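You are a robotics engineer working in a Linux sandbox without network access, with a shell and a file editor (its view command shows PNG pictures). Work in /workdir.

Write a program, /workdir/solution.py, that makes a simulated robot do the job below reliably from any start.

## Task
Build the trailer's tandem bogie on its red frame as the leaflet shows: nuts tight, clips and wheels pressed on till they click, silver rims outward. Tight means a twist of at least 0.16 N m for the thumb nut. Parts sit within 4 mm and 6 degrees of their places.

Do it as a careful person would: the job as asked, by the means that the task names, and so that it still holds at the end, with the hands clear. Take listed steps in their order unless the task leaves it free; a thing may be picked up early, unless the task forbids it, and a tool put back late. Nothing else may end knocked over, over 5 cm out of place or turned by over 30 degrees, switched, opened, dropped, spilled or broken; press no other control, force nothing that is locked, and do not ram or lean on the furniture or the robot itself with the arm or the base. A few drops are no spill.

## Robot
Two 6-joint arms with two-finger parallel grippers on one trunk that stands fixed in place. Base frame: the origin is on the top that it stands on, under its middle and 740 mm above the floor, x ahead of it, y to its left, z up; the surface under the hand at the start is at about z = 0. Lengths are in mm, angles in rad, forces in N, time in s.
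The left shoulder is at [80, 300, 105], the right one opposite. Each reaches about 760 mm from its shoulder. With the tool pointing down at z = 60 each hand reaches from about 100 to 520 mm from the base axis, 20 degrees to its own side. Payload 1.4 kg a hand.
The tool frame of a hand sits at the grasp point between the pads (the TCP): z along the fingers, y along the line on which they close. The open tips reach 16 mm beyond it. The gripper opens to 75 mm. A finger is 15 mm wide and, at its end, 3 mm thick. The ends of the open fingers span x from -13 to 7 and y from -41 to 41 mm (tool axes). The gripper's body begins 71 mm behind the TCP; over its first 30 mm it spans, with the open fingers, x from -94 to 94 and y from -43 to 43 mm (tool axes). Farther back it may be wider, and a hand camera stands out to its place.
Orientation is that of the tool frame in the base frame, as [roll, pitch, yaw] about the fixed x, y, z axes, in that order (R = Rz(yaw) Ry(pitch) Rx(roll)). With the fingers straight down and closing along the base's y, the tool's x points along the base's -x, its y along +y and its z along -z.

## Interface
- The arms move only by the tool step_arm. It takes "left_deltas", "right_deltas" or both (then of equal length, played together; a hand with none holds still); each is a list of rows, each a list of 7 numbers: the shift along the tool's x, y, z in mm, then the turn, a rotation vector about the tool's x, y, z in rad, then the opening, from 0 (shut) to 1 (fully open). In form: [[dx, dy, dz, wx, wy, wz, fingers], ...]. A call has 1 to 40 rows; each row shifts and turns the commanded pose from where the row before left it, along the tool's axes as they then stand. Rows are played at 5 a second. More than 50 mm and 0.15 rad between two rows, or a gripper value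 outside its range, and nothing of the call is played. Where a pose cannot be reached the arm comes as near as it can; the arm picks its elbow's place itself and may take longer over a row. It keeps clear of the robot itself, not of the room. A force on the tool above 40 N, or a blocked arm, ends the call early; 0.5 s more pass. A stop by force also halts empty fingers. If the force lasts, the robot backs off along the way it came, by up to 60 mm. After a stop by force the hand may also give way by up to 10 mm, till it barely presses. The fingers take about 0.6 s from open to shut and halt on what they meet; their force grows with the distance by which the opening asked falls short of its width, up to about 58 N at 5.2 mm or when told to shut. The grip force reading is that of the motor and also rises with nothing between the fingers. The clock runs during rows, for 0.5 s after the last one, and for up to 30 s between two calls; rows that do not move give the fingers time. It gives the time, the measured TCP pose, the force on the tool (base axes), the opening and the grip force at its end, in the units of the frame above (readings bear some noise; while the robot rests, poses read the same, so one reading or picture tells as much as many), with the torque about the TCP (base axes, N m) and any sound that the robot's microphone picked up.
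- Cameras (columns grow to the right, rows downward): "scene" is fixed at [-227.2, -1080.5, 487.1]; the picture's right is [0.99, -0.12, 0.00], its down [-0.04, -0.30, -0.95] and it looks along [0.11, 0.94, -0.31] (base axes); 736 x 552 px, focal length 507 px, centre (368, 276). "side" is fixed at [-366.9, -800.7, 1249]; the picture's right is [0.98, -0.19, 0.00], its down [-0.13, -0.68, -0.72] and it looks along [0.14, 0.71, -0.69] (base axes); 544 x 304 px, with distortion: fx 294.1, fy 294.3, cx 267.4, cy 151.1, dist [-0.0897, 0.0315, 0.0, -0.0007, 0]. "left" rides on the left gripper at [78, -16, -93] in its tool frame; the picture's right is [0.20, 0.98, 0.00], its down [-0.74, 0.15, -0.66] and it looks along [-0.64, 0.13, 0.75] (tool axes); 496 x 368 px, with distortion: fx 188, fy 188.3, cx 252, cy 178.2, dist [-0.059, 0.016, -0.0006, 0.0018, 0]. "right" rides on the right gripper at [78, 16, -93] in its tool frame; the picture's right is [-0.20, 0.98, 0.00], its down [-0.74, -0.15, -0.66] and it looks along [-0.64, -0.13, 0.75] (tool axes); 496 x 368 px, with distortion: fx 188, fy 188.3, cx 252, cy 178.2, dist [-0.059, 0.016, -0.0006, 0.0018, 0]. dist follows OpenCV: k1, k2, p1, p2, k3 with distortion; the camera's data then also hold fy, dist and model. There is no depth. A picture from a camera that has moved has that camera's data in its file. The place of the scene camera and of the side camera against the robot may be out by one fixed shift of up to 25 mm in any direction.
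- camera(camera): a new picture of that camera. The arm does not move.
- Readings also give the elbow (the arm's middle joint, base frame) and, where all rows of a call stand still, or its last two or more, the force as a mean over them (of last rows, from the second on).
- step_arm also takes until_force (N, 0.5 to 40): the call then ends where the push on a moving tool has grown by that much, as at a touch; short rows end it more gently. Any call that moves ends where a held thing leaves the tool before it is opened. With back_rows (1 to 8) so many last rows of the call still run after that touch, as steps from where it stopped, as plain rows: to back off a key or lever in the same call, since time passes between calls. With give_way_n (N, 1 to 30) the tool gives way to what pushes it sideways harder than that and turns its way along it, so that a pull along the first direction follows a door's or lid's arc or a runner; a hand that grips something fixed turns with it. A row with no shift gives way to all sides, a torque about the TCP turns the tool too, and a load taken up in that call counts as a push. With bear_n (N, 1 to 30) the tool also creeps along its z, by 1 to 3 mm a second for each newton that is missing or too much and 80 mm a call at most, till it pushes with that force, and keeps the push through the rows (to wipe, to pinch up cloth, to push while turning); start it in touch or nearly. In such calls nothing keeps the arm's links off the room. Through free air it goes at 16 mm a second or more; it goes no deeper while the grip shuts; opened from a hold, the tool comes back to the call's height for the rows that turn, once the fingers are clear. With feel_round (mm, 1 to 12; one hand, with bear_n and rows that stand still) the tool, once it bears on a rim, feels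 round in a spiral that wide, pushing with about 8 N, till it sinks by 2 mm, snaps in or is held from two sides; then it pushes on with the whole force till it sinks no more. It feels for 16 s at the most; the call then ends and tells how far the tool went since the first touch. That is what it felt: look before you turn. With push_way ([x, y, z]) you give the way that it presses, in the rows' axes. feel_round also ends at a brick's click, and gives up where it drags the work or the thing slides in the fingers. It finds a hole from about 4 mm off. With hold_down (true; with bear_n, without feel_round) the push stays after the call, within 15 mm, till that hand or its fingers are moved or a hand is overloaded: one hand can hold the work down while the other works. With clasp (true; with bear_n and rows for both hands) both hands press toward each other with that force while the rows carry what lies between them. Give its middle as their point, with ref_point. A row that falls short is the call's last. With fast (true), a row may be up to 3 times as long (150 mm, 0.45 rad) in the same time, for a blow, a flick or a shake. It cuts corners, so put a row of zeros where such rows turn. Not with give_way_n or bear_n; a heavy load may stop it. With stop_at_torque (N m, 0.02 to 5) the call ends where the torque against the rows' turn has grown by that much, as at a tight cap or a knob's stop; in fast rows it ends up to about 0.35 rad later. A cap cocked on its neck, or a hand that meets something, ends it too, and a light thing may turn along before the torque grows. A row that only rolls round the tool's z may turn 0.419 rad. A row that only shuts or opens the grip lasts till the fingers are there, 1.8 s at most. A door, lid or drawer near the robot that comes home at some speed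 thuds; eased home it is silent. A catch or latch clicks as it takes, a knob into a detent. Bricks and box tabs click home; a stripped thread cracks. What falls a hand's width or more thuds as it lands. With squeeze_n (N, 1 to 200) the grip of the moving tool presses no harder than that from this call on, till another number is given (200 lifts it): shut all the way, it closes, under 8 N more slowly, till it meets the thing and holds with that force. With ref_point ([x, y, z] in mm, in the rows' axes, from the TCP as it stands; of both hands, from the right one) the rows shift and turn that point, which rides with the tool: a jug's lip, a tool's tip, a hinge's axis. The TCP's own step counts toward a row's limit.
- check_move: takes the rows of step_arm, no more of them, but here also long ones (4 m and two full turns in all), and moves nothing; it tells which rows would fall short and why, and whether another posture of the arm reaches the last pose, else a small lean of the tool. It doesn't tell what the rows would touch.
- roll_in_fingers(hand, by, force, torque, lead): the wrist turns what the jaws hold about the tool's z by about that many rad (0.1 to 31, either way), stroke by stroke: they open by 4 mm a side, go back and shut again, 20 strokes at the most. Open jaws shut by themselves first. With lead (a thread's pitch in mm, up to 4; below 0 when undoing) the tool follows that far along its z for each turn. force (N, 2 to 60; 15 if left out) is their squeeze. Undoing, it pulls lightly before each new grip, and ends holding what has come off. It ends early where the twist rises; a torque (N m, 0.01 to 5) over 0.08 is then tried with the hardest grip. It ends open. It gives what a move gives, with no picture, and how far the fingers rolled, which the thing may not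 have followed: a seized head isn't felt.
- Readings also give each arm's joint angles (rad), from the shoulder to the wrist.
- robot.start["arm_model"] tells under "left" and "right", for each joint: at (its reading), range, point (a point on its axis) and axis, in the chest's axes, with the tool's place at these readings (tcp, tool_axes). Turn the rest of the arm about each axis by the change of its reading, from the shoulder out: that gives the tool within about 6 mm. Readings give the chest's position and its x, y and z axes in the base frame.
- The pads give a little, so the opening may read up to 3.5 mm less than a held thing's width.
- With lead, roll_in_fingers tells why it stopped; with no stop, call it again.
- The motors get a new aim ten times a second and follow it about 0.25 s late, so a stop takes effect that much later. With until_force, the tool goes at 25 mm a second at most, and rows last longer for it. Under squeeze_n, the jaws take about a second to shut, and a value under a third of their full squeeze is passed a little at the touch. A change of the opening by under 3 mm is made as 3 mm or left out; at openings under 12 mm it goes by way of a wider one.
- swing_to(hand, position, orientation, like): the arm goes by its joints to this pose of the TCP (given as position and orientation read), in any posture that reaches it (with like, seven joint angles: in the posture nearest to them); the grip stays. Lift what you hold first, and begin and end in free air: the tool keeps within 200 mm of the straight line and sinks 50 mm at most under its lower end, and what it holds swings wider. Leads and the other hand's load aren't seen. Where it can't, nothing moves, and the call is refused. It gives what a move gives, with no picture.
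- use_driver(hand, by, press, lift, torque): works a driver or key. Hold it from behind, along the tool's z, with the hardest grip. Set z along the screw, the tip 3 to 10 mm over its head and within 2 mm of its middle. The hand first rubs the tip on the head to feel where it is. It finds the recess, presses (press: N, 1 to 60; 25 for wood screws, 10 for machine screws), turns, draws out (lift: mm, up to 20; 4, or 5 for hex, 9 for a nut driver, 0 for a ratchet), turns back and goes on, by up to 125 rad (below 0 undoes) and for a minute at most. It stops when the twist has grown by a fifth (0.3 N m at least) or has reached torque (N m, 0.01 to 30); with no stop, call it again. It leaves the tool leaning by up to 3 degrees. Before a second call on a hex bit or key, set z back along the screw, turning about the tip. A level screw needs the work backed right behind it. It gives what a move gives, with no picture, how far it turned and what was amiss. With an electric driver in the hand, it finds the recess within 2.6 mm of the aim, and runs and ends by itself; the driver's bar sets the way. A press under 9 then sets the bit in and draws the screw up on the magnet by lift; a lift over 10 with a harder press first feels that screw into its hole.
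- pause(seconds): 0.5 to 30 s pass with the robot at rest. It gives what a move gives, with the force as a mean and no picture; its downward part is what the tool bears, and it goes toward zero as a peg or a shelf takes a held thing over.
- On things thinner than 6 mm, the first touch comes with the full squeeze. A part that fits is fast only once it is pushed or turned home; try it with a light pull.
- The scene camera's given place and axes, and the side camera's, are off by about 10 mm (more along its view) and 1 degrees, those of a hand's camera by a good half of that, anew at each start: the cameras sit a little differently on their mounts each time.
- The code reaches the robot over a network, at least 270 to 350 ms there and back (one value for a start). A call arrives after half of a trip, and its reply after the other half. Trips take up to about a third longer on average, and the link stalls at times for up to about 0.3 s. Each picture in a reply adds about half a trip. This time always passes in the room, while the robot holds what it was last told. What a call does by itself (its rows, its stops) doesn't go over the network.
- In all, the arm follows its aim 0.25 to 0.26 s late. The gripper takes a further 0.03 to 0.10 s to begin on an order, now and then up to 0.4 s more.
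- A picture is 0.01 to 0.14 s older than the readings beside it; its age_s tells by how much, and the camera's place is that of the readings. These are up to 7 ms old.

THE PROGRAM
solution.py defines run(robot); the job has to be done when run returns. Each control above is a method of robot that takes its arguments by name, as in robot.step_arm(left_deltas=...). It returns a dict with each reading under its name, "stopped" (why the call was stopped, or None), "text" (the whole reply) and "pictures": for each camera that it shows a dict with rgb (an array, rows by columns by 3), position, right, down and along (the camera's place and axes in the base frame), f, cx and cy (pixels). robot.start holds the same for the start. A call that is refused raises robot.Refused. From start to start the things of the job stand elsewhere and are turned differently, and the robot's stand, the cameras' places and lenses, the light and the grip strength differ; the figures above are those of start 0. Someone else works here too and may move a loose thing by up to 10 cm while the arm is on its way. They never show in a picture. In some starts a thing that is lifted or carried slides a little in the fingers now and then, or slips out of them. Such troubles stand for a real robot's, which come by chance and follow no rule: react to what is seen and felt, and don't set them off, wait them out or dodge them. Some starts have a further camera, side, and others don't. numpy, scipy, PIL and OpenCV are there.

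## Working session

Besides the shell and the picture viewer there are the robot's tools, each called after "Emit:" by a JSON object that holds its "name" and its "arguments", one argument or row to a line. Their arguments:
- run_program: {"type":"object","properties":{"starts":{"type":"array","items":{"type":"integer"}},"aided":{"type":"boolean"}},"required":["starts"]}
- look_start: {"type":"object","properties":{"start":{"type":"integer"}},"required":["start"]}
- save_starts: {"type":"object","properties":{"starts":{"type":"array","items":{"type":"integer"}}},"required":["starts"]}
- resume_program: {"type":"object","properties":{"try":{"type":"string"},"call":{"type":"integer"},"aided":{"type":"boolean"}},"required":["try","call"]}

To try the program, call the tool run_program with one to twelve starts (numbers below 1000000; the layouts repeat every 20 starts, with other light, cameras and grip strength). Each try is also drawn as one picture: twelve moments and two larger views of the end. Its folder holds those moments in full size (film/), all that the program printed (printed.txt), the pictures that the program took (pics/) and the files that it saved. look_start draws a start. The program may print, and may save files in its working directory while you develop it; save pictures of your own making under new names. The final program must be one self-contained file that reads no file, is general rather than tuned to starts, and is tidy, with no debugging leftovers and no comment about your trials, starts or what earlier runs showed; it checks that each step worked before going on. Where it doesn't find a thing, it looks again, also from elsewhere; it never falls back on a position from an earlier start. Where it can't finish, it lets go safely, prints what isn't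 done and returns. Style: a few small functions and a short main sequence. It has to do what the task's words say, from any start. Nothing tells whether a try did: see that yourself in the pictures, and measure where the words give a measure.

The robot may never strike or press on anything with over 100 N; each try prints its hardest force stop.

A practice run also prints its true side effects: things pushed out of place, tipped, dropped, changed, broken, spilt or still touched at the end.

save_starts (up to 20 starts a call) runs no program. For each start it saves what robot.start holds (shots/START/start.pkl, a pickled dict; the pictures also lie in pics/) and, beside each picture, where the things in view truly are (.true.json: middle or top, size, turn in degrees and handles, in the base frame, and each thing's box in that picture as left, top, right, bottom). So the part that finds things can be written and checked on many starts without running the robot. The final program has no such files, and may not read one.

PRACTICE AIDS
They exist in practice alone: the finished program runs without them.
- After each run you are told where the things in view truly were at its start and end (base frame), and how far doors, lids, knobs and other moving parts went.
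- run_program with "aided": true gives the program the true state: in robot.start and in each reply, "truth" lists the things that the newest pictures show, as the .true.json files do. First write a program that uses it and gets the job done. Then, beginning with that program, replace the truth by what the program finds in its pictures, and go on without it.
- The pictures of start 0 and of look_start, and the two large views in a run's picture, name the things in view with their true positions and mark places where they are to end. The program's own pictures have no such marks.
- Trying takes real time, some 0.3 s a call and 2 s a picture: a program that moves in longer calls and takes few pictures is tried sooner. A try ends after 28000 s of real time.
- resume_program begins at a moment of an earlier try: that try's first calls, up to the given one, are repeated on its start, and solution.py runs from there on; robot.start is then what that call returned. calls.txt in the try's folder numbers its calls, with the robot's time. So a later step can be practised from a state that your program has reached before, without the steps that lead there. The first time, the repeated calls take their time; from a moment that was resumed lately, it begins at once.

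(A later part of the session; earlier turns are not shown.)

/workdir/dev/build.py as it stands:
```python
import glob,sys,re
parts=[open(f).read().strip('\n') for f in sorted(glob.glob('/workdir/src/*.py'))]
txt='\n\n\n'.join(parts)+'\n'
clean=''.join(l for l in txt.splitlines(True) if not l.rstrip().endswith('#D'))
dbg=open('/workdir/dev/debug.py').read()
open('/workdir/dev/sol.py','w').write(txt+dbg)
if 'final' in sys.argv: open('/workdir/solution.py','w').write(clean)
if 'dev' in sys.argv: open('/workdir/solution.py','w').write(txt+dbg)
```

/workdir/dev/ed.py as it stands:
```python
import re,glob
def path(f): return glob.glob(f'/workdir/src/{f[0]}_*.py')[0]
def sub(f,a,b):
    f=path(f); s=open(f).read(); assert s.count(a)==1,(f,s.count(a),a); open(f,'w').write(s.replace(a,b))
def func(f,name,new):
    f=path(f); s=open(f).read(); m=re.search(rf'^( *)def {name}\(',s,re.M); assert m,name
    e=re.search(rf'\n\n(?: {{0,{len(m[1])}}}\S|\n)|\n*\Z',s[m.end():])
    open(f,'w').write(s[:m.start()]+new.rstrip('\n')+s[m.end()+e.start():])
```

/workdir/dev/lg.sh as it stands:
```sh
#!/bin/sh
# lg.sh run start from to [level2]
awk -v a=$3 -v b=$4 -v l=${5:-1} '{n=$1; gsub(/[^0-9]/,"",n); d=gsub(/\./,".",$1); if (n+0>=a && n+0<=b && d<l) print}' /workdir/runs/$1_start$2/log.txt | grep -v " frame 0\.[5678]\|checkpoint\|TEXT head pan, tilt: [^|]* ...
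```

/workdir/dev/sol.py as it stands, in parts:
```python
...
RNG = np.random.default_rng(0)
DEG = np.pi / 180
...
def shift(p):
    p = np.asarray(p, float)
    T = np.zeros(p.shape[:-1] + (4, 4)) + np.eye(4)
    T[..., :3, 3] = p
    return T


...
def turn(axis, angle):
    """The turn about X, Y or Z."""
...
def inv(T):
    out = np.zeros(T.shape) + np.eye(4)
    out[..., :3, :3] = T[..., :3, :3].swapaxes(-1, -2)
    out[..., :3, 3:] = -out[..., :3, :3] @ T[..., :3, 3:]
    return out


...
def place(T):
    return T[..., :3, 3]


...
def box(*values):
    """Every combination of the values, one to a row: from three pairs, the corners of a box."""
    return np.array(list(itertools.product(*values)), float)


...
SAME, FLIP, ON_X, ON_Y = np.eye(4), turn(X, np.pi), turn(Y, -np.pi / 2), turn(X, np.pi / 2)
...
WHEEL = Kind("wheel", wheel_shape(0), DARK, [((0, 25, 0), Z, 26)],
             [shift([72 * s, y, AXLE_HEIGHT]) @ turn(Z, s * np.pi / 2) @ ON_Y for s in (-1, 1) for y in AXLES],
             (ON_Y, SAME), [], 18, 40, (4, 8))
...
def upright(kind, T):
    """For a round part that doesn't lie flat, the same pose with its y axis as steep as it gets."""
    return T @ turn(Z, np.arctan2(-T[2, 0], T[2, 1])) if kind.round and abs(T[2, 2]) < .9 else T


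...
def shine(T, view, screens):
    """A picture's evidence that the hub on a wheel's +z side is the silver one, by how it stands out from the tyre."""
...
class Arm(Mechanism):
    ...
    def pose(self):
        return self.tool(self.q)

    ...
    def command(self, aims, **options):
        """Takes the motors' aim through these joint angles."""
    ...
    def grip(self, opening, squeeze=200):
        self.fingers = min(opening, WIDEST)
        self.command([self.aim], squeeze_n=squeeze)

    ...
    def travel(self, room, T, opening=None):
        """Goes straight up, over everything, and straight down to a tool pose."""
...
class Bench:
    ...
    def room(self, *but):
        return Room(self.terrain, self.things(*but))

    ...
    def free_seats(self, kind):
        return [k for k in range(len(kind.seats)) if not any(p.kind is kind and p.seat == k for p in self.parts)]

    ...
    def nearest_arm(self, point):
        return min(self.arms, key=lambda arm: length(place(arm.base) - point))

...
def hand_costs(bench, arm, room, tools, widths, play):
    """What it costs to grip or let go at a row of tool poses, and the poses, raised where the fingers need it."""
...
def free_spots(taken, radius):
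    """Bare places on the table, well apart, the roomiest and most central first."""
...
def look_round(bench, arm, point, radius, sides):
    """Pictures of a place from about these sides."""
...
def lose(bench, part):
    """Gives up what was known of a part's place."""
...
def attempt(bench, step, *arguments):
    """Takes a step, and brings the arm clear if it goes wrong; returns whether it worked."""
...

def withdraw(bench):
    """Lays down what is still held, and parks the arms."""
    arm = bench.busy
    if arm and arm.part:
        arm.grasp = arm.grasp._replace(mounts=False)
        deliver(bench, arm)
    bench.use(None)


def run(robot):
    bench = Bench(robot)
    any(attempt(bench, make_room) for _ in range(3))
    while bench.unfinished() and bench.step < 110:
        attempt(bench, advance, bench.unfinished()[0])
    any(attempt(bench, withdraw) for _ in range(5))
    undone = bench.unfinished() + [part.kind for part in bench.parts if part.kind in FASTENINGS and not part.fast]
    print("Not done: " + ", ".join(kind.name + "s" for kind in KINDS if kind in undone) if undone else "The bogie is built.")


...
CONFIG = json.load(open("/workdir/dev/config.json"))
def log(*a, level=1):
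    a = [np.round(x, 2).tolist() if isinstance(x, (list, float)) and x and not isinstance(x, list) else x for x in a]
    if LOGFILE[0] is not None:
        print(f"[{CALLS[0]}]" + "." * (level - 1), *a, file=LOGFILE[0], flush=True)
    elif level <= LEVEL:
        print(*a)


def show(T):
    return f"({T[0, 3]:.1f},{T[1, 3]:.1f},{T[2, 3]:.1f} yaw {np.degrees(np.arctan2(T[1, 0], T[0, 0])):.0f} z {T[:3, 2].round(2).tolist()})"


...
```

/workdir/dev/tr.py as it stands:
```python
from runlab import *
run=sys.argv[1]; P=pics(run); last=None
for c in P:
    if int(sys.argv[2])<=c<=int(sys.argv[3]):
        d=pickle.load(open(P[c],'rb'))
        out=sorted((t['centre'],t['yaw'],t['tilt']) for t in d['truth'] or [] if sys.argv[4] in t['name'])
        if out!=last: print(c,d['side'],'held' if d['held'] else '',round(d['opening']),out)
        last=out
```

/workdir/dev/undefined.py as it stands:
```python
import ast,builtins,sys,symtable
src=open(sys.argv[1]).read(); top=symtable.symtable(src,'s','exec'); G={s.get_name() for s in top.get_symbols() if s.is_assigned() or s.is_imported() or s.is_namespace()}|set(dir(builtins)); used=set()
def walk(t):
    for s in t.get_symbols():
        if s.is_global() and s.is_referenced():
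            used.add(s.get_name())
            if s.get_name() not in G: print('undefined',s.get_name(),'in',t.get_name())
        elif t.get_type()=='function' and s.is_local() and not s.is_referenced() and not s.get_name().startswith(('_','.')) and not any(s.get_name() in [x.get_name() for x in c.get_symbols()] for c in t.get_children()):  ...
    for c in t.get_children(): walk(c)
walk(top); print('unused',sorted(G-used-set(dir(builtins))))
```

```bash
cd /workdir/dev; W=170 ./lg.sh 040 16 1015 1050 | grep -v "resync\|^\S* frame"; python tr.py 040_start16 1015 1050 wheel | cut -c1-200; W=170 ./lg.sh 040 19 990 1030 | grep -v "resync\|^\S* frame"; python tr.py 040_start19 990 1030 wheel | cut -c1-200
```

```text
[1018] inspect wheel left (376.0,249.2,49.3 yaw -174 z [-0.11, 0.99, 0.0]) 0.54 [-2.2 3.4 -0.7]
[1018] shine 0.48 0.7 (376.0,249.2,49.3 yaw -174 z [-0.11, 0.99, 0.0])
[1018] choose wheel [[0.9, 0.5], [0.9, 0.5]] stops 0 [0. 0.] 1 3
[1023] inspect wheel left (384.3,193.6,44.7 yaw 4 z [0.06, -1.0, 0.0]) 0.52 [0.4 4.9 -5.3]
[1023] shine 0.07 0.93 (384.3,193.6,44.7 yaw 4 z [-0.06, 1.0, -0.0])
[1023] choose wheel [[0.9, 0.5], [0.9, 0.5]] stops 0 [0. 0.] 1 3
[1027] hover wheel 0.27 [0. -0.5 0.3] [-0.7 -0. -0.6] (374.7,193.0,80.2 yaw -176 z [0.17, 0.01, -0.98])
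[1027] TROUBLE the wheel has moved
[1029] choose wheel [[0.9, 0.5], [1.9, 1.2]] stops 0 [0. 0.] 0 2
[1033] hover wheel 0.47 [1.2 0.3 -1. ] [0.2 0. -0.1] (364.4,248.0,84.4 yaw -174 z [0.34, 0.04, -0.94])
[1042] gripped -1.4 25.6 [0.9 0. 0.7]
1016 left  75 [([318.0, -90.0, 57.0], 179.0, 90), ([370.0, 254.0, 50.0], -84.0, 90), ([375.0, 196.0, 50.0], -84.0, 90), ([421.0, -90.0, 57.0], 0.0, 90)]
1018 left  75 [([318.0, -90.0, 57.0], 179.0, 90), ([370.0, 254.0, 50.0], -84.0, 90), ([372.0, 225.0, 11.0], -84.0, 0), ([375.0, 196.0, 50.0], -84.0, 90), ([421.0, -90.0, 57.0], 0.0, 90)]
[991] inspect wheel left (228.3,183.9,51.1 yaw -32 z [0.53, 0.84, 0.0]) 0.68 [-0.4 0.7 1.1]
[991] shine 0.33 1.96 (228.3,183.9,51.1 yaw -32 z [0.53, 0.84, 0.0])
[991] choose wheel [[1.3, 0.9], [1.3, 0.9]] stops 0 [0. 0.] 0 3
[995] hover wheel 0.56 [-0.3 -0.8 0.2] [-1.1 0.5 -1.1] (225.5,185.5,87.7 yaw 148 z [0.29, -0.18, -0.94])
[1002] gripped -1.2 25.5 [-0.5 0. 0.2]
[1003] TEXT stopped in row 6 (left hand): the held thing left the tool
[1004] TROUBLE stopped in row 6 (left hand): the held thing left the tool
[1005] choose wheel [[1.3, 2.6]] stops 0 [0. 0.] 0 2
[1010] inspect wheel left (197.3,134.9,50.6 yaw -32 z [0.53, 0.85, 0.01]) 0.7 [0.2 -0.4 0.6]
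[1010] shine 0.25 2.3 (197.3,134.9,50.6 yaw -32 z [0.53, 0.85, 0.01])
[1010] choose wheel [[1.3, 2.6]] stops 0 [0. 0.] 0 2
[1013] hover wheel 0.65 [-0. -0.8 -0.5] [-1. 0.4 -1.1] (203.5,130.7,86.1 yaw 148 z [0.15, -0.09, -0.99])
[1019] gripped 0.5 25.6 [-0.8 0. 0.7]
[1023] load 0.53 [0.2 0. -0.7] [-0.3 0.4 -0.6] 25.6
991 left  75 [([188.0, 135.0, 50.0], -122.0, 90), ([219.0, 184.0, 50.0], -122.0, 90), ([318.0, -148.0, 57.0], 29.0, 90), ([422.0, -146.0, 57.0], 180.0, 90)]
1007 left  75 [([188.0, 135.0, 50.0], -74.0, 90), ([219.0, 184.0, 49.0], -32.0, 90), ([318.0, -148.0, 57.0], 29.0, 90), ([422.0, -146.0, 57.0], 180.0, 90)]
1023 left held 26 [([219.0, 184.0, 49.0], -32.0, 90), ([318.0, -148.0, 57.0], 29.0, 90), ([419.0, 34.0, 55.0], -177.0, 90), ([422.0, -146.0, 57.0], 180.0, 90)]
```

```bash
cd /workdir/dev; cat >> debug.py <<'E'


DROPPED = []
plain_deliver = deliver if "deliver" in globals() else None


def deliver(bench, arm):
    if not (CONFIG.get("flat") and arm.part.kind is WHEEL and len(bench.free_seats(WHEEL)) == 1 and not DROPPED):
        return plain_deliver(bench, arm)
    DROPPED.append(1); part = arm.part; room = bench.room()
    spots = np.array([s for s in free_spots(room.wide, 70) if s[1] * arm.sign > -60 and s[0] > 200][:4])
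    yaw, lean = box(np.arange(0, 360, 30) * DEG, (-35 * DEG, 35 * DEG)).T
    poses = (shift(spots + 52 * Z)[:, None] @ turn(Z, yaw) @ turn(X, lean) @ upright(WHEEL, ON_Y)).reshape(-1, 4, 4)
    tools = (poses[:, None] @ WHEEL.symmetries @ inv(arm.held)).reshape(-1, 4, 4)
    c = hand_costs(bench, arm, room, tools, 26, 0)[0] + np.where(tools[:, 2, 2] < -.7, 0, 99) + RNG.uniform(0, 3, len(tools))
    arm.travel(room, tools[c.argmin()]); part.pose = arm.pose @ arm.held; arm.grip(75); arm.command([arm.aim] * 4); log("FORCED DROP", show(part.pose))
    lose(bench, part)
E
cat > t.py <<'E'
from ed import *
sub('j','''def withdraw(bench):''','''def check_rims(bench):
    """Looks at the wheels from both sides of the bogie; one that shows its dark side doesn't count as done."""
    for wheels in WHEEL.seats.reshape(2, 2, 4, 4):
        T = bench.frame @ wheels.mean(0)
        view = look_round(bench, bench.nearest_arm(place(T)), place(T), 130, [3 * T[:3, 2]])[0]
        for part in bench.parts:
            if part.kind is WHEEL and part.checked and part.pose[:3, 2] @ T[:3, 2] > 0:
                log("rim", part.seat, round(shine(part.pose, view, []), 2))  #D
                part.fast = part.fast and shine(part.pose, view, []) > -.2


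def withdraw(bench):''')
sub('j','''    any(attempt(bench, withdraw) for _ in range(5))''','''    attempt(bench, check_rims)
    any(attempt(bench, withdraw) for _ in range(5))''')
E
python t.py; echo '{"troubles":16,"calls":2200,"flat":1}' > config.json; python build.py dev;  python undefined.py sol.py | grep -v "unused local"; cp -r ../src ../src_041
```

```text
unused ['AXLE_HEIGHT', 'PICS', 'os']
```

Emit:
{"name": "run_program", "arguments": {
  "starts": [20,22,25,28,29,31,32,34,35,37],
  "aided": true
}}

```text
start 20: the program ran to its end; ended at 2456 s after 1471 calls; force stops 0; side effects: none; picture: runs/041_start20/film.png
truly, at the start (base frame, mm): bogie frame middle [296.0, -6.0, 35.0], turned -89.0 degrees; leaf spring middle [484.0, 436.0, 11.0], turned 146.0 degrees; clamp washer middle [536.0, 302.0, 4.0], turned 71.0 degrees; leaf spring middle [263.0, 142.0, 11.0], turned 58.0 degrees; clamp washer middle [412.0, 546.0, 4.0], turned 48.0 degrees; axle middle [236.0, -311.0, 16.0], turned -2.0 degrees; axle middle [444.0, -175.0, 23.0], turned -95.0 degrees; thumb nut middle [477.0, 40.0, 6.0], turned -29.0 degrees; thumb nut middle [482.0, -54.0, 6.0], turned 23.0 degrees; trailer wheel middle [243.0, 324.0, 50.0], turned -96.0 degrees; trailer wheel middle [259.0, -117.0, 50.0], turned -105.0 degrees; trailer wheel middle [237.0, 267.0, 50.0], turned -96.0 degrees; trailer wheel middle [244.0, -173.0, 50.0], turned -105.0 degrees; axle clip middle [316.0, 315.0, 7.0], turned -34.0 degrees; axle clip middle [598.0, 330.0, 7.0], turned 138.0 degrees; axle clip middle [281.0, 453.0, 7.0], turned -55.0 degrees
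truly, at the end (base frame, mm): bogie frame middle [296.0, -6.0, 35.0], turned -89.0 degrees; leaf spring middle [297.0, -40.0, 51.0], turned 92.0 degrees; clamp washer middle [297.0, -39.0, 56.0], turned 10.0 degrees; leaf spring middle [295.0, 29.0, 51.0], turned 92.0 degrees; clamp washer middle [295.0, 29.0, 56.0], turned -82.0 degrees; axle middle [244.0, -9.0, 57.0], turned 92.0 degrees; axle middle [348.0, -2.0, 57.0], turned -88.0 degrees; thumb nut middle [295.0, 28.0, 65.0], turned 32.0 degrees; thumb nut middle [297.0, -40.0, 65.0], turned -76.0 degrees; trailer wheel middle [242.0, 63.0, 57.0], turned 45.0 degrees; trailer wheel middle [246.0, -81.0, 58.0], turned 4.0 degrees; trailer wheel middle [345.0, 70.0, 57.0], turned -178.0 degrees; trailer wheel middle [350.0, -74.0, 57.0], turned 2.0 degrees; axle clip middle [349.0, -38.0, 60.0], turned 90.0 degrees; axle clip middle [245.0, -41.0, 62.0], turned -90.0 degrees; model toolbox middle [235.0, -438.0, 16.0], turned -90.0 degrees
The bogie is built.
cpu 136 calls 1471 troubles 3

start 22: the program ran to its end; ended at 1249 s after 544 calls; force stops 0; side effects: none; picture: runs/041_start22/film.png
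truly, at the start (base frame, mm): bogie frame middle [191.0, -101.0, 35.0], turned 16.0 degrees; leaf spring middle [228.0, 308.0, 11.0], turned -19.0 degrees; clamp washer middle [318.0, 317.0, 4.0], turned 103.0 degrees; leaf spring middle [548.0, 223.0, 11.0], turned 125.0 degrees; clamp washer middle [358.0, 182.0, 4.0], turned -116.0 degrees; axle middle [362.0, -305.0, 23.0], turned -100.0 degrees; axle middle [357.0, -108.0, 16.0], turned 78.0 degrees; thumb nut middle [420.0, -134.0, 6.0], turned 89.0 degrees; thumb nut middle [286.0, 69.0, 6.0], turned 108.0 degrees; trailer wheel middle [173.0, 142.0, 50.0], turned -64.0 degrees; trailer wheel middle [238.0, -292.0, 50.0], turned -115.0 degrees; trailer wheel middle [198.0, 90.0, 50.0], turned -64.0 degrees; trailer wheel middle [214.0, -345.0, 50.0], turned -115.0 degrees; axle clip middle [420.0, 19.0, 7.0], turned -99.0 degrees; axle clip middle [465.0, 264.0, 7.0], turned -171.0 degrees; axle clip middle [489.0, 396.0, 7.0], turned -61.0 degrees
truly, at the end (base frame, mm): bogie frame middle [194.0, -102.0, 35.0], turned 16.0 degrees; leaf spring middle [227.0, -93.0, 51.0], turned -164.0 degrees; clamp washer middle [229.0, -100.0, 60.0], turned -179.0 degrees; leaf spring middle [162.0, -111.0, 51.0], turned -164.0 degrees; clamp washer middle [162.0, -111.0, 56.0], turned -67.0 degrees; axle middle [362.0, -305.0, 23.0], turned -100.0 degrees; axle middle [341.0, -41.0, 16.0], turned 110.0 degrees; thumb nut middle [420.0, -134.0, 6.0], turned 89.0 degrees; thumb nut middle [286.0, 69.0, 6.0], turned 108.0 degrees; trailer wheel middle [173.0, 142.0, 50.0], turned -64.0 degrees; trailer wheel middle [238.0, -292.0, 50.0], turned -115.0 degrees; trailer wheel middle [198.0, 90.0, 50.0], turned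 -64.0 degrees; trailer wheel middle [214.0, -345.0, 50.0], turned -115.0 degrees; axle clip middle [420.0, 19.0, 7.0], turned -99.0 degrees; axle clip middle [465.0, 264.0, 7.0], turned -171.0 degrees; axle clip middle [489.0, 396.0, 7.0], turned -61.0 degrees
cpu 164 calls 544 troubles 17

start 25: the program ran to its end; ended at 2210 s after 1241 calls; force stops 0; side effects: none; picture: runs/041_start25/film.png
truly, at the start (base frame, mm): bogie frame middle [401.0, 66.0, 35.0], turned -82.0 degrees; leaf spring middle [404.0, 571.0, 11.0], turned -178.0 degrees; leaf spring middle [253.0, 555.0, 7.0], turned 174.0 degrees; clamp washer middle [519.0, 197.0, 4.0], turned -149.0 degrees; axle middle [508.0, -227.0, 16.0], turned -174.0 degrees; axle middle [308.0, -56.0, 16.0], turned 170.0 degrees; thumb nut middle [425.0, 180.0, 6.0], turned 129.0 degrees; trailer wheel middle [318.0, 289.0, 50.0], turned -95.0 degrees; trailer wheel middle [278.0, -145.0, 50.0], turned -121.0 degrees; trailer wheel middle [313.0, 231.0, 50.0], turned -95.0 degrees; trailer wheel middle [249.0, -195.0, 50.0], turned -121.0 degrees; axle clip middle [367.0, 422.0, 7.0], turned -153.0 degrees; axle clip middle [406.0, 257.0, 7.0], turned 47.0 degrees; peg board middle [480.0, 295.0, 8.0], turned -90.0 degrees; wheel cradle middle [315.0, 260.0, 11.0], turned -95.0 degrees; model fire extinguisher middle [290.0, -335.0, 22.0], turned -90.0 degrees
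truly, at the end (base frame, mm): bogie frame middle [401.0, 66.0, 35.0], turned -82.0 degrees; leaf spring middle [397.0, 100.0, 51.0], turned 98.0 degrees; leaf spring middle [406.0, 33.0, 51.0], turned 98.0 degrees; clamp washer middle [396.0, 100.0, 56.0], turned -178.0 degrees; axle middle [350.0, 57.0, 57.0], turned -82.0 degrees; axle middle [453.0, 75.0, 57.0], turned 98.0 degrees; thumb nut middle [396.0, 100.0, 65.0], turned 123.0 degrees; thumb nut middle [406.0, 33.0, 65.0], turned -145.0 degrees; trailer wheel middle [443.0, 146.0, 57.0], turned 8.0 degrees; trailer wheel middle [463.0, 4.0, 57.0], turned 8.0 degrees; trailer wheel middle [340.0, 128.0, 57.0], turned -172.0 degrees; trailer wheel middle [185.0, 0.0, 13.0], turned -4.0 degrees; axle clip middle [448.0, 108.0, 60.0], turned 98.0 degrees; axle clip middle [355.0, 26.0, 60.0], turned -82.0 degrees; axle clip middle [458.0, 40.0, 60.0], turned -82.0 degrees; wheel cradle middle [261.0, -167.0, 11.0], turned -117.0 degrees
choose_drop(bench, arm)
                 ~~~~~~~~~~~^^^^^^^^^^^^
  File "solution.py", line 1397, in choose_drop
    direct, tool = seat_costs(bench, arm, room, kind, [part.bound], grip[None, None], width, arm.grasp.mounts)
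                   ~~~~~~~~~~^^^^^^^^^^^^^^^^^^^^^^^^^^^^^^^^^^^^^^^^^^^^^^^^^^^^^^^^^^^^^^^^^^^^^^^^^^^^^^^^^
  File "solution.py", line 1280, in seat_costs
    poses = bench.frame @ kind.seats[seats]
                          ~~~~~~~~~~^^^^^^^
IndexError: only integers, slices (`:`), ellipsis (`...`), numpy.newaxis (`None`) and integer or boolean arrays are valid indices

cpu 154 calls 1241 troubles 7

start 28: the program ran to its end; ended at 2788 s after 1644 calls; force stops 0; side effects: none; picture: runs/041_start28/film.png
truly, at the start (base frame, mm): bogie frame middle [453.0, -30.0, 35.0], turned -4.0 degrees; leaf spring middle [434.0, 440.0, 11.0], turned 113.0 degrees; clamp washer middle [239.0, 260.0, 4.0], turned -176.0 degrees; leaf spring middle [325.0, 386.0, 11.0], turned -169.0 degrees; clamp washer middle [250.0, 36.0, 4.0], turned 51.0 degrees; axle middle [142.0, -73.0, 16.0], turned 158.0 degrees; axle middle [405.0, -302.0, 23.0], turned -99.0 degrees; thumb nut middle [620.0, 244.0, 6.0], turned -79.0 degrees; thumb nut middle [501.0, 237.0, 16.0], turned -126.0 degrees; trailer wheel middle [321.0, 226.0, 50.0], turned -91.0 degrees; trailer wheel middle [217.0, -251.0, 50.0], turned -57.0 degrees; trailer wheel middle [321.0, 168.0, 50.0], turned -91.0 degrees; trailer wheel middle [248.0, -299.0, 50.0], turned -57.0 degrees; axle clip middle [296.0, 33.0, 7.0], turned -16.0 degrees; axle clip middle [401.0, 226.0, 7.0], turned 93.0 degrees; axle clip middle [421.0, -201.0, 7.0], turned 146.0 degrees
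truly, at the end (base frame, mm): bogie frame middle [419.0, -32.0, 35.0], turned -5.0 degrees; leaf spring middle [453.0, -35.0, 51.0], turned -5.0 degrees; leaf spring middle [385.0, -28.0, 51.0], turned 175.0 degrees; clamp washer middle [452.0, -35.0, 56.0], turned -180.0 degrees; axle middle [426.0, 20.0, 57.0], turned -5.0 degrees; axle middle [416.0, -84.0, 57.0], turned -5.0 degrees; thumb nut middle [453.0, -35.0, 65.0], turned 9.0 degrees; thumb nut middle [385.0, -29.0, 65.0], turned -107.0 degrees; trailer wheel middle [354.0, 26.0, 57.0], turned 85.0 degrees; trailer wheel middle [488.0, -91.0, 57.0], turned 85.0 degrees; trailer wheel middle [497.0, 14.0, 57.0], turned 85.0 degrees; trailer wheel middle [345.0, -77.0, 57.0], turned -95.0 degrees; axle clip middle [448.0, -87.0, 60.0], turned -7.0 degrees; axle clip middle [458.0, 17.0, 60.0], turned -5.0 degrees; axle clip middle [381.0, -80.0, 60.0], turned 175.0 degrees; model fire extinguisher middle [290.0, -435.0, 22.0], turned -90.0 degrees
The bogie is built.
cpu 127 calls 1644 troubles 7

start 29: the program ran to its end; ended at 2528 s after 1292 calls; force stops 0; side effects: none; picture: runs/041_start29/film.png
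truly, at the start (base frame, mm): bogie frame middle [254.0, -120.0, 35.0], turned 80.0 degrees; leaf spring middle [287.0, 301.0, 11.0], turned -105.0 degrees; clamp washer middle [530.0, -97.0, 4.0], turned 117.0 degrees; leaf spring middle [546.0, 118.0, 7.0], turned 170.0 degrees; clamp washer middle [406.0, 183.0, 4.0], turned 145.0 degrees; axle middle [432.0, -283.0, 23.0], turned -69.0 degrees; axle middle [477.0, -266.0, 23.0], turned -69.0 degrees; thumb nut middle [293.0, 28.0, 6.0], turned -37.0 degrees; thumb nut middle [565.0, 229.0, 6.0], turned -138.0 degrees; trailer wheel middle [284.0, 194.0, 50.0], turned -107.0 degrees; trailer wheel middle [294.0, -292.0, 50.0], turned -87.0 degrees; trailer wheel middle [268.0, 139.0, 50.0], turned -107.0 degrees; trailer wheel middle [297.0, -350.0, 50.0], turned -87.0 degrees; axle clip middle [468.0, 213.0, 17.0], turned 47.0 degrees; axle clip middle [359.0, 54.0, 7.0], turned 114.0 degrees; axle clip middle [408.0, 224.0, 7.0], turned 154.0 degrees
truly, at the end (base frame, mm): bogie frame middle [254.0, -121.0, 35.0], turned 80.0 degrees; leaf spring middle [260.0, -87.0, 51.0], turned -99.0 degrees; leaf spring middle [249.0, -154.0, 51.0], turned 80.0 degrees; axle middle [306.0, -128.0, 57.0], turned 80.0 degrees; axle middle [203.0, -114.0, 57.0], turned -99.0 degrees; thumb nut middle [249.0, -154.0, 65.0], turned -40.0 degrees; trailer wheel middle [526.0, 29.0, 13.0], turned 166.0 degrees; trailer wheel middle [294.0, -199.0, 57.0], turned 170.0 degrees; trailer wheel middle [214.0, -43.0, 57.0], turned -9.0 degrees; trailer wheel middle [191.0, -185.0, 57.0], turned 170.0 degrees; axle clip middle [209.0, -79.0, 60.0], turned 81.0 degrees; leaflet middle [673.0, -50.0, 133.0], turned -91.0 degrees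; peg board middle [480.0, 145.0, 8.0], turned -90.0 degrees; spring rest middle [430.0, 300.0, 12.0], turned -90.0 degrees; wheel cradle middle [276.0, 167.0, 11.0], turned -107.0 degrees; axle rest middle [455.0, -275.0, 13.0], turned -69.0 degrees
cpu 182 calls 1292 troubles 17

start 31: the program ran to its end; ended at 3196 s after 1724 calls; force stops 0; side effects: none; picture: runs/041_start31/film.png
truly, at the start (base frame, mm): bogie frame middle [462.0, 13.0, 35.0], turned -176.0 degrees; leaf spring middle [507.0, 404.0, 11.0], turned -149.0 degrees; clamp washer middle [488.0, 319.0, 14.0], turned 158.0 degrees; leaf spring middle [410.0, 313.0, 7.0], turned 28.0 degrees; axle middle [251.0, -30.0, 16.0], turned 59.0 degrees; axle middle [571.0, -269.0, 16.0], turned -81.0 degrees; thumb nut middle [349.0, 389.0, 6.0], turned -108.0 degrees; thumb nut middle [356.0, 212.0, 6.0], turned 12.0 degrees; trailer wheel middle [235.0, 216.0, 50.0], turned -90.0 degrees; trailer wheel middle [209.0, -157.0, 50.0], turned -102.0 degrees; trailer wheel middle [236.0, 158.0, 50.0], turned -90.0 degrees; trailer wheel middle [198.0, -213.0, 50.0], turned -102.0 degrees; axle clip middle [301.0, 496.0, 7.0], turned -175.0 degrees; axle clip middle [367.0, 143.0, 7.0], turned 167.0 degrees; axle clip middle [627.0, 355.0, 7.0], turned -51.0 degrees; peg board middle [480.0, 245.0, 8.0], turned -90.0 degrees
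truly, at the end (base frame, mm): bogie frame middle [426.0, 3.0, 35.0], turned -171.0 degrees; leaf spring middle [392.0, -3.0, 51.0], turned -171.0 degrees; leaf spring middle [459.0, 9.0, 51.0], turned -171.0 degrees; axle middle [416.0, 54.0, 57.0], turned -171.0 degrees; axle middle [435.0, -49.0, 57.0], turned 10.0 degrees; trailer wheel middle [387.0, 26.0, 95.0], turned -46.0 degrees; trailer wheel middle [345.0, 42.0, 57.0], turned 99.0 degrees; trailer wheel middle [506.0, -36.0, 57.0], turned 100.0 degrees; trailer wheel middle [365.0, -61.0, 57.0], turned 100.0 degrees; peg board middle [489.0, 243.0, 8.0], turned -92.0 degrees; leaflet middle [693.0, 36.0, 133.0], turned -99.0 degrees; model toolbox middle [285.0, -438.0, 16.0], turned -90.0 degrees; tail lamp middle [292.0, -500.0, 20.0], turned -90.0 degrees; model fire extinguisher middle [290.0, -385.0, 22.0], turned -90.0 degrees; tail lamp middle [292.0, -540.0, 20.0], turned -90.0 degrees; tail lamp block middle [292.0, -520.0, 8.0], turned -90.0 degrees
cpu 205 calls 1724 troubles 17

start 32: the program ran to its end; ended at 2573 s after 1299 calls; force stops 0; side effects: none; picture: runs/041_start32/film.png
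truly, at the start (base frame, mm): bogie frame middle [370.0, -70.0, 35.0], turned -90.0 degrees; leaf spring middle [453.0, 402.0, 11.0], turned -90.0 degrees; clamp washer middle [437.0, 30.0, 4.0], turned 179.0 degrees; leaf spring middle [357.0, 306.0, 15.0], turned -28.0 degrees; axle middle [477.0, -194.0, 16.0], turned 178.0 degrees; axle middle [293.0, -183.0, 16.0], turned -164.0 degrees; thumb nut middle [534.0, -14.0, 6.0], turned 143.0 degrees; trailer wheel middle [216.0, 191.0, 50.0], turned -105.0 degrees; trailer wheel middle [206.0, -274.0, 50.0], turned -59.0 degrees; trailer wheel middle [201.0, 135.0, 50.0], turned -105.0 degrees; trailer wheel middle [236.0, -323.0, 50.0], turned -59.0 degrees; axle clip middle [540.0, 142.0, 7.0], turned -34.0 degrees; axle clip middle [472.0, 138.0, 17.0], turned 13.0 degrees; axle clip middle [317.0, 57.0, 7.0], turned -77.0 degrees; spring rest middle [418.0, 323.0, 12.0], turned -83.0 degrees; axle rest middle [475.0, -295.0, 13.0], turned -90.0 degrees
truly, at the end (base frame, mm): bogie frame middle [370.0, -70.0, 35.0], turned -90.0 degrees; leaf spring middle [371.0, -104.0, 51.0], turned -90.0 degrees; leaf spring middle [370.0, -36.0, 51.0], turned -90.0 degrees; axle middle [422.0, -72.0, 57.0], turned -90.0 degrees; axle middle [318.0, -68.0, 57.0], turned -90.0 degrees; thumb nut middle [370.0, -104.0, 65.0], turned 103.0 degrees; thumb nut middle [370.0, -36.0, 65.0], turned -57.0 degrees; trailer wheel middle [317.0, 4.0, 57.0], turned 0.0 degrees; trailer wheel middle [301.0, -244.0, 13.0], turned 3.0 degrees; trailer wheel middle [422.0, 0.0, 57.0], turned 180.0 degrees; trailer wheel middle [318.0, -140.0, 57.0], turned 1.0 degrees; axle clip middle [423.0, -104.0, 60.0], turned -90.0 degrees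; axle clip middle [318.0, -35.0, 60.0], turned -90.0 degrees; axle clip middle [422.0, -36.0, 60.0], turned 91.0 degrees; axle clip middle [319.0, -104.0, 60.0], turned -90.0 degrees; yellow plug middle [100.0, 572.0, 6.0], turned -90.0 degrees
cpu 169 calls 1299 troubles 17

start 34: the program ran to its end; ended at 2632 s after 1474 calls; force stops 0; side effects: bg clip2 is still touched; picture: runs/041_start34/film.png
truly, at the start (base frame, mm): bogie frame middle [198.0, -22.0, 35.0], turned 178.0 degrees; leaf spring middle [324.0, 462.0, 11.0], turned 177.0 degrees; clamp washer middle [425.0, 161.0, 8.0], turned -85.0 degrees; leaf spring middle [506.0, 360.0, 13.0], turned 82.0 degrees; axle middle [348.0, 2.0, 16.0], turned -85.0 degrees; axle middle [393.0, -308.0, 16.0], turned -36.0 degrees; thumb nut middle [246.0, 194.0, 6.0], turned 5.0 degrees; thumb nut middle [321.0, 180.0, 6.0], turned 71.0 degrees; trailer wheel middle [256.0, 312.0, 50.0], turned -117.0 degrees; trailer wheel middle [345.0, -151.0, 50.0], turned -74.0 degrees; trailer wheel middle [230.0, 260.0, 50.0], turned -117.0 degrees; trailer wheel middle [361.0, -206.0, 50.0], turned -74.0 degrees; axle clip middle [465.0, 482.0, 7.0], turned -89.0 degrees; axle clip middle [352.0, 294.0, 7.0], turned -39.0 degrees; axle clip middle [489.0, 275.0, 17.0], turned 88.0 degrees; axle clip middle [572.0, 330.0, 7.0], turned 41.0 degrees
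truly, at the end (base frame, mm): bogie frame middle [199.0, -22.0, 35.0], turned 178.0 degrees; leaf spring middle [165.0, -22.0, 51.0], turned -2.0 degrees; clamp washer middle [329.0, -43.0, 4.0], turned 5.0 degrees; leaf spring middle [233.0, -23.0, 51.0], turned -1.0 degrees; axle middle [202.0, 30.0, 57.0], turned -1.0 degrees; axle middle [196.0, -74.0, 57.0], turned -1.0 degrees; thumb nut middle [233.0, -23.0, 65.0], turned 50.0 degrees; thumb nut middle [165.0, -21.0, 65.0], turned 174.0 degrees; trailer wheel middle [256.0, 312.0, 50.0], turned -117.0 degrees; trailer wheel middle [345.0, -151.0, 50.0], turned -74.0 degrees; trailer wheel middle [230.0, 260.0, 50.0], turned -117.0 degrees; trailer wheel middle [361.0, -206.0, 50.0], turned -74.0 degrees; axle clip middle [166.0, 30.0, 60.0], turned 179.0 degrees; axle clip middle [231.0, -75.0, 60.0], turned 178.0 degrees; axle clip middle [220.0, 36.0, 97.0], turned -5.0 degrees; axle clip middle [163.0, -74.0, 60.0], turned -2.0 degrees
cpu 178 calls 1474 troubles 17

start 35: the program ran to its end; ended at 2859 s after 1469 calls; force stops 1, the hardest at 40 N; side effects: none; picture: runs/041_start35/film.png
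truly, at the start (base frame, mm): bogie frame middle [346.0, -66.0, 35.0], turned 93.0 degrees; leaf spring middle [261.0, 243.0, 11.0], turned -9.0 degrees; leaf spring middle [488.0, 281.0, 11.0], turned -125.0 degrees; clamp washer middle [331.0, -271.0, 4.0], turned 168.0 degrees; axle middle [385.0, -388.0, 23.0], turned -81.0 degrees; axle middle [432.0, -380.0, 23.0], turned -81.0 degrees; thumb nut middle [275.0, 369.0, 6.0], turned 34.0 degrees; thumb nut middle [472.0, 25.0, 12.0], turned -93.0 degrees; trailer wheel middle [211.0, 114.0, 50.0], turned -67.0 degrees; trailer wheel middle [276.0, -371.0, 50.0], turned -71.0 degrees; trailer wheel middle [233.0, 60.0, 50.0], turned -67.0 degrees; trailer wheel middle [294.0, -426.0, 50.0], turned -71.0 degrees; axle clip middle [203.0, 223.0, 7.0], turned 90.0 degrees; axle clip middle [340.0, 104.0, 7.0], turned -5.0 degrees; axle clip middle [405.0, 160.0, 17.0], turned -5.0 degrees; axle clip middle [368.0, -159.0, 7.0], turned 160.0 degrees
truly, at the end (base frame, mm): bogie frame middle [357.0, -78.0, 35.0], turned 94.0 degrees; leaf spring middle [354.0, -44.0, 51.0], turned 94.0 degrees; leaf spring middle [360.0, -111.0, 51.0], turned -87.0 degrees; axle middle [305.0, -79.0, 57.0], turned 94.0 degrees; axle middle [409.0, -76.0, 57.0], turned 95.0 degrees; thumb nut middle [355.0, -44.0, 65.0], turned -19.0 degrees; thumb nut middle [359.0, -111.0, 65.0], turned -61.0 degrees; trailer wheel middle [328.0, 499.0, 36.0], turned -52.0 degrees; trailer wheel middle [310.0, -151.0, 57.0], turned -177.0 degrees; trailer wheel middle [403.0, -4.0, 57.0], turned -175.0 degrees; trailer wheel middle [414.0, -148.0, 57.0], turned 5.0 degrees; axle clip middle [406.0, -40.0, 60.0], turned 94.0 degrees; axle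 clip middle [308.0, -115.0, 60.0], turned 94.0 degrees; axle clip middle [302.0, -48.0, 60.0], turned -86.0 degrees; axle clip middle [412.0, -108.0, 60.0], turned -85.0 degrees; model fire extinguisher middle [240.0, -535.0, 22.0], turned -90.0 degrees
cpu 244 calls 1469 troubles 17

start 37: the program ran to its end; ended at 3211 s after 1595 calls; force stops 0; side effects: bg wheel00 is still touched; picture: runs/041_start37/film.png
truly, at the start (base frame, mm): bogie frame middle [387.0, -25.0, 35.0], turned 96.0 degrees; leaf spring middle [316.0, 372.0, 11.0], turned -88.0 degrees; leaf spring middle [378.0, 443.0, 11.0], turned -116.0 degrees; clamp washer middle [218.0, 135.0, 4.0], turned 177.0 degrees; axle middle [339.0, -357.0, 16.0], turned -6.0 degrees; axle middle [371.0, -133.0, 16.0], turned -171.0 degrees; thumb nut middle [402.0, 155.0, 6.0], turned 96.0 degrees; thumb nut middle [505.0, 201.0, 16.0], turned -15.0 degrees; trailer wheel middle [302.0, 234.0, 50.0], turned -83.0 degrees; trailer wheel middle [242.0, -181.0, 50.0], turned -101.0 degrees; trailer wheel middle [309.0, 176.0, 50.0], turned -83.0 degrees; trailer wheel middle [231.0, -238.0, 50.0], turned -101.0 degrees; axle clip middle [526.0, 108.0, 7.0], turned 2.0 degrees; axle clip middle [219.0, 34.0, 7.0], turned 178.0 degrees; axle clip middle [297.0, 318.0, 7.0], turned 101.0 degrees; axle clip middle [582.0, 341.0, 7.0], turned -15.0 degrees
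truly, at the end (base frame, mm): bogie frame middle [387.0, -25.0, 35.0], turned 96.0 degrees; leaf spring middle [384.0, 9.0, 51.0], turned -85.0 degrees; clamp washer middle [383.0, 9.0, 56.0], turned -168.0 degrees; leaf spring middle [391.0, -59.0, 51.0], turned -85.0 degrees; axle middle [439.0, -18.0, 57.0], turned 96.0 degrees; axle middle [335.0, -31.0, 57.0], turned -84.0 degrees; thumb nut middle [391.0, -58.0, 65.0], turned 115.0 degrees; thumb nut middle [384.0, 9.0, 65.0], turned -143.0 degrees; trailer wheel middle [116.0, -409.0, 143.0], turned 86.0 degrees; trailer wheel middle [343.0, -103.0, 57.0], turned 178.0 degrees; trailer wheel middle [327.0, 40.0, 57.0], turned 6.0 degrees; trailer wheel middle [446.0, -90.0, 57.0], turned 26.0 degrees; axle clip middle [435.0, 14.0, 60.0], turned -84.0 degrees; axle clip middle [332.0, 4.0, 60.0], turned 96.0 degrees; model fire extinguisher middle [290.0, -435.0, 22.0], turned -90.0 degrees; model toolbox middle [285.0, -488.0, 16.0], turned -90.0 degrees
cpu 213 calls 1595 troubles 17
```

```bash
cd /workdir; ls; cat dev/config.json; wc -l src/*
```

```text
dev
pics
runs
shots
solution.py
src
src_033
src_034
src_040
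src_041
start0
{"troubles":16,"calls":2200,"flat":1}
  147 src/a_geometry.py
  229 src/b_shapes.py
  210 src/c_vision.py
  105 src/d_calibration.py
  162 src/e_finding.py
   80 src/f_heights.py
  176 src/g_motion.py
  117 src/h_bench.py
  280 src/i_planning.py
  503 src/j_steps.py
 2009 total
```

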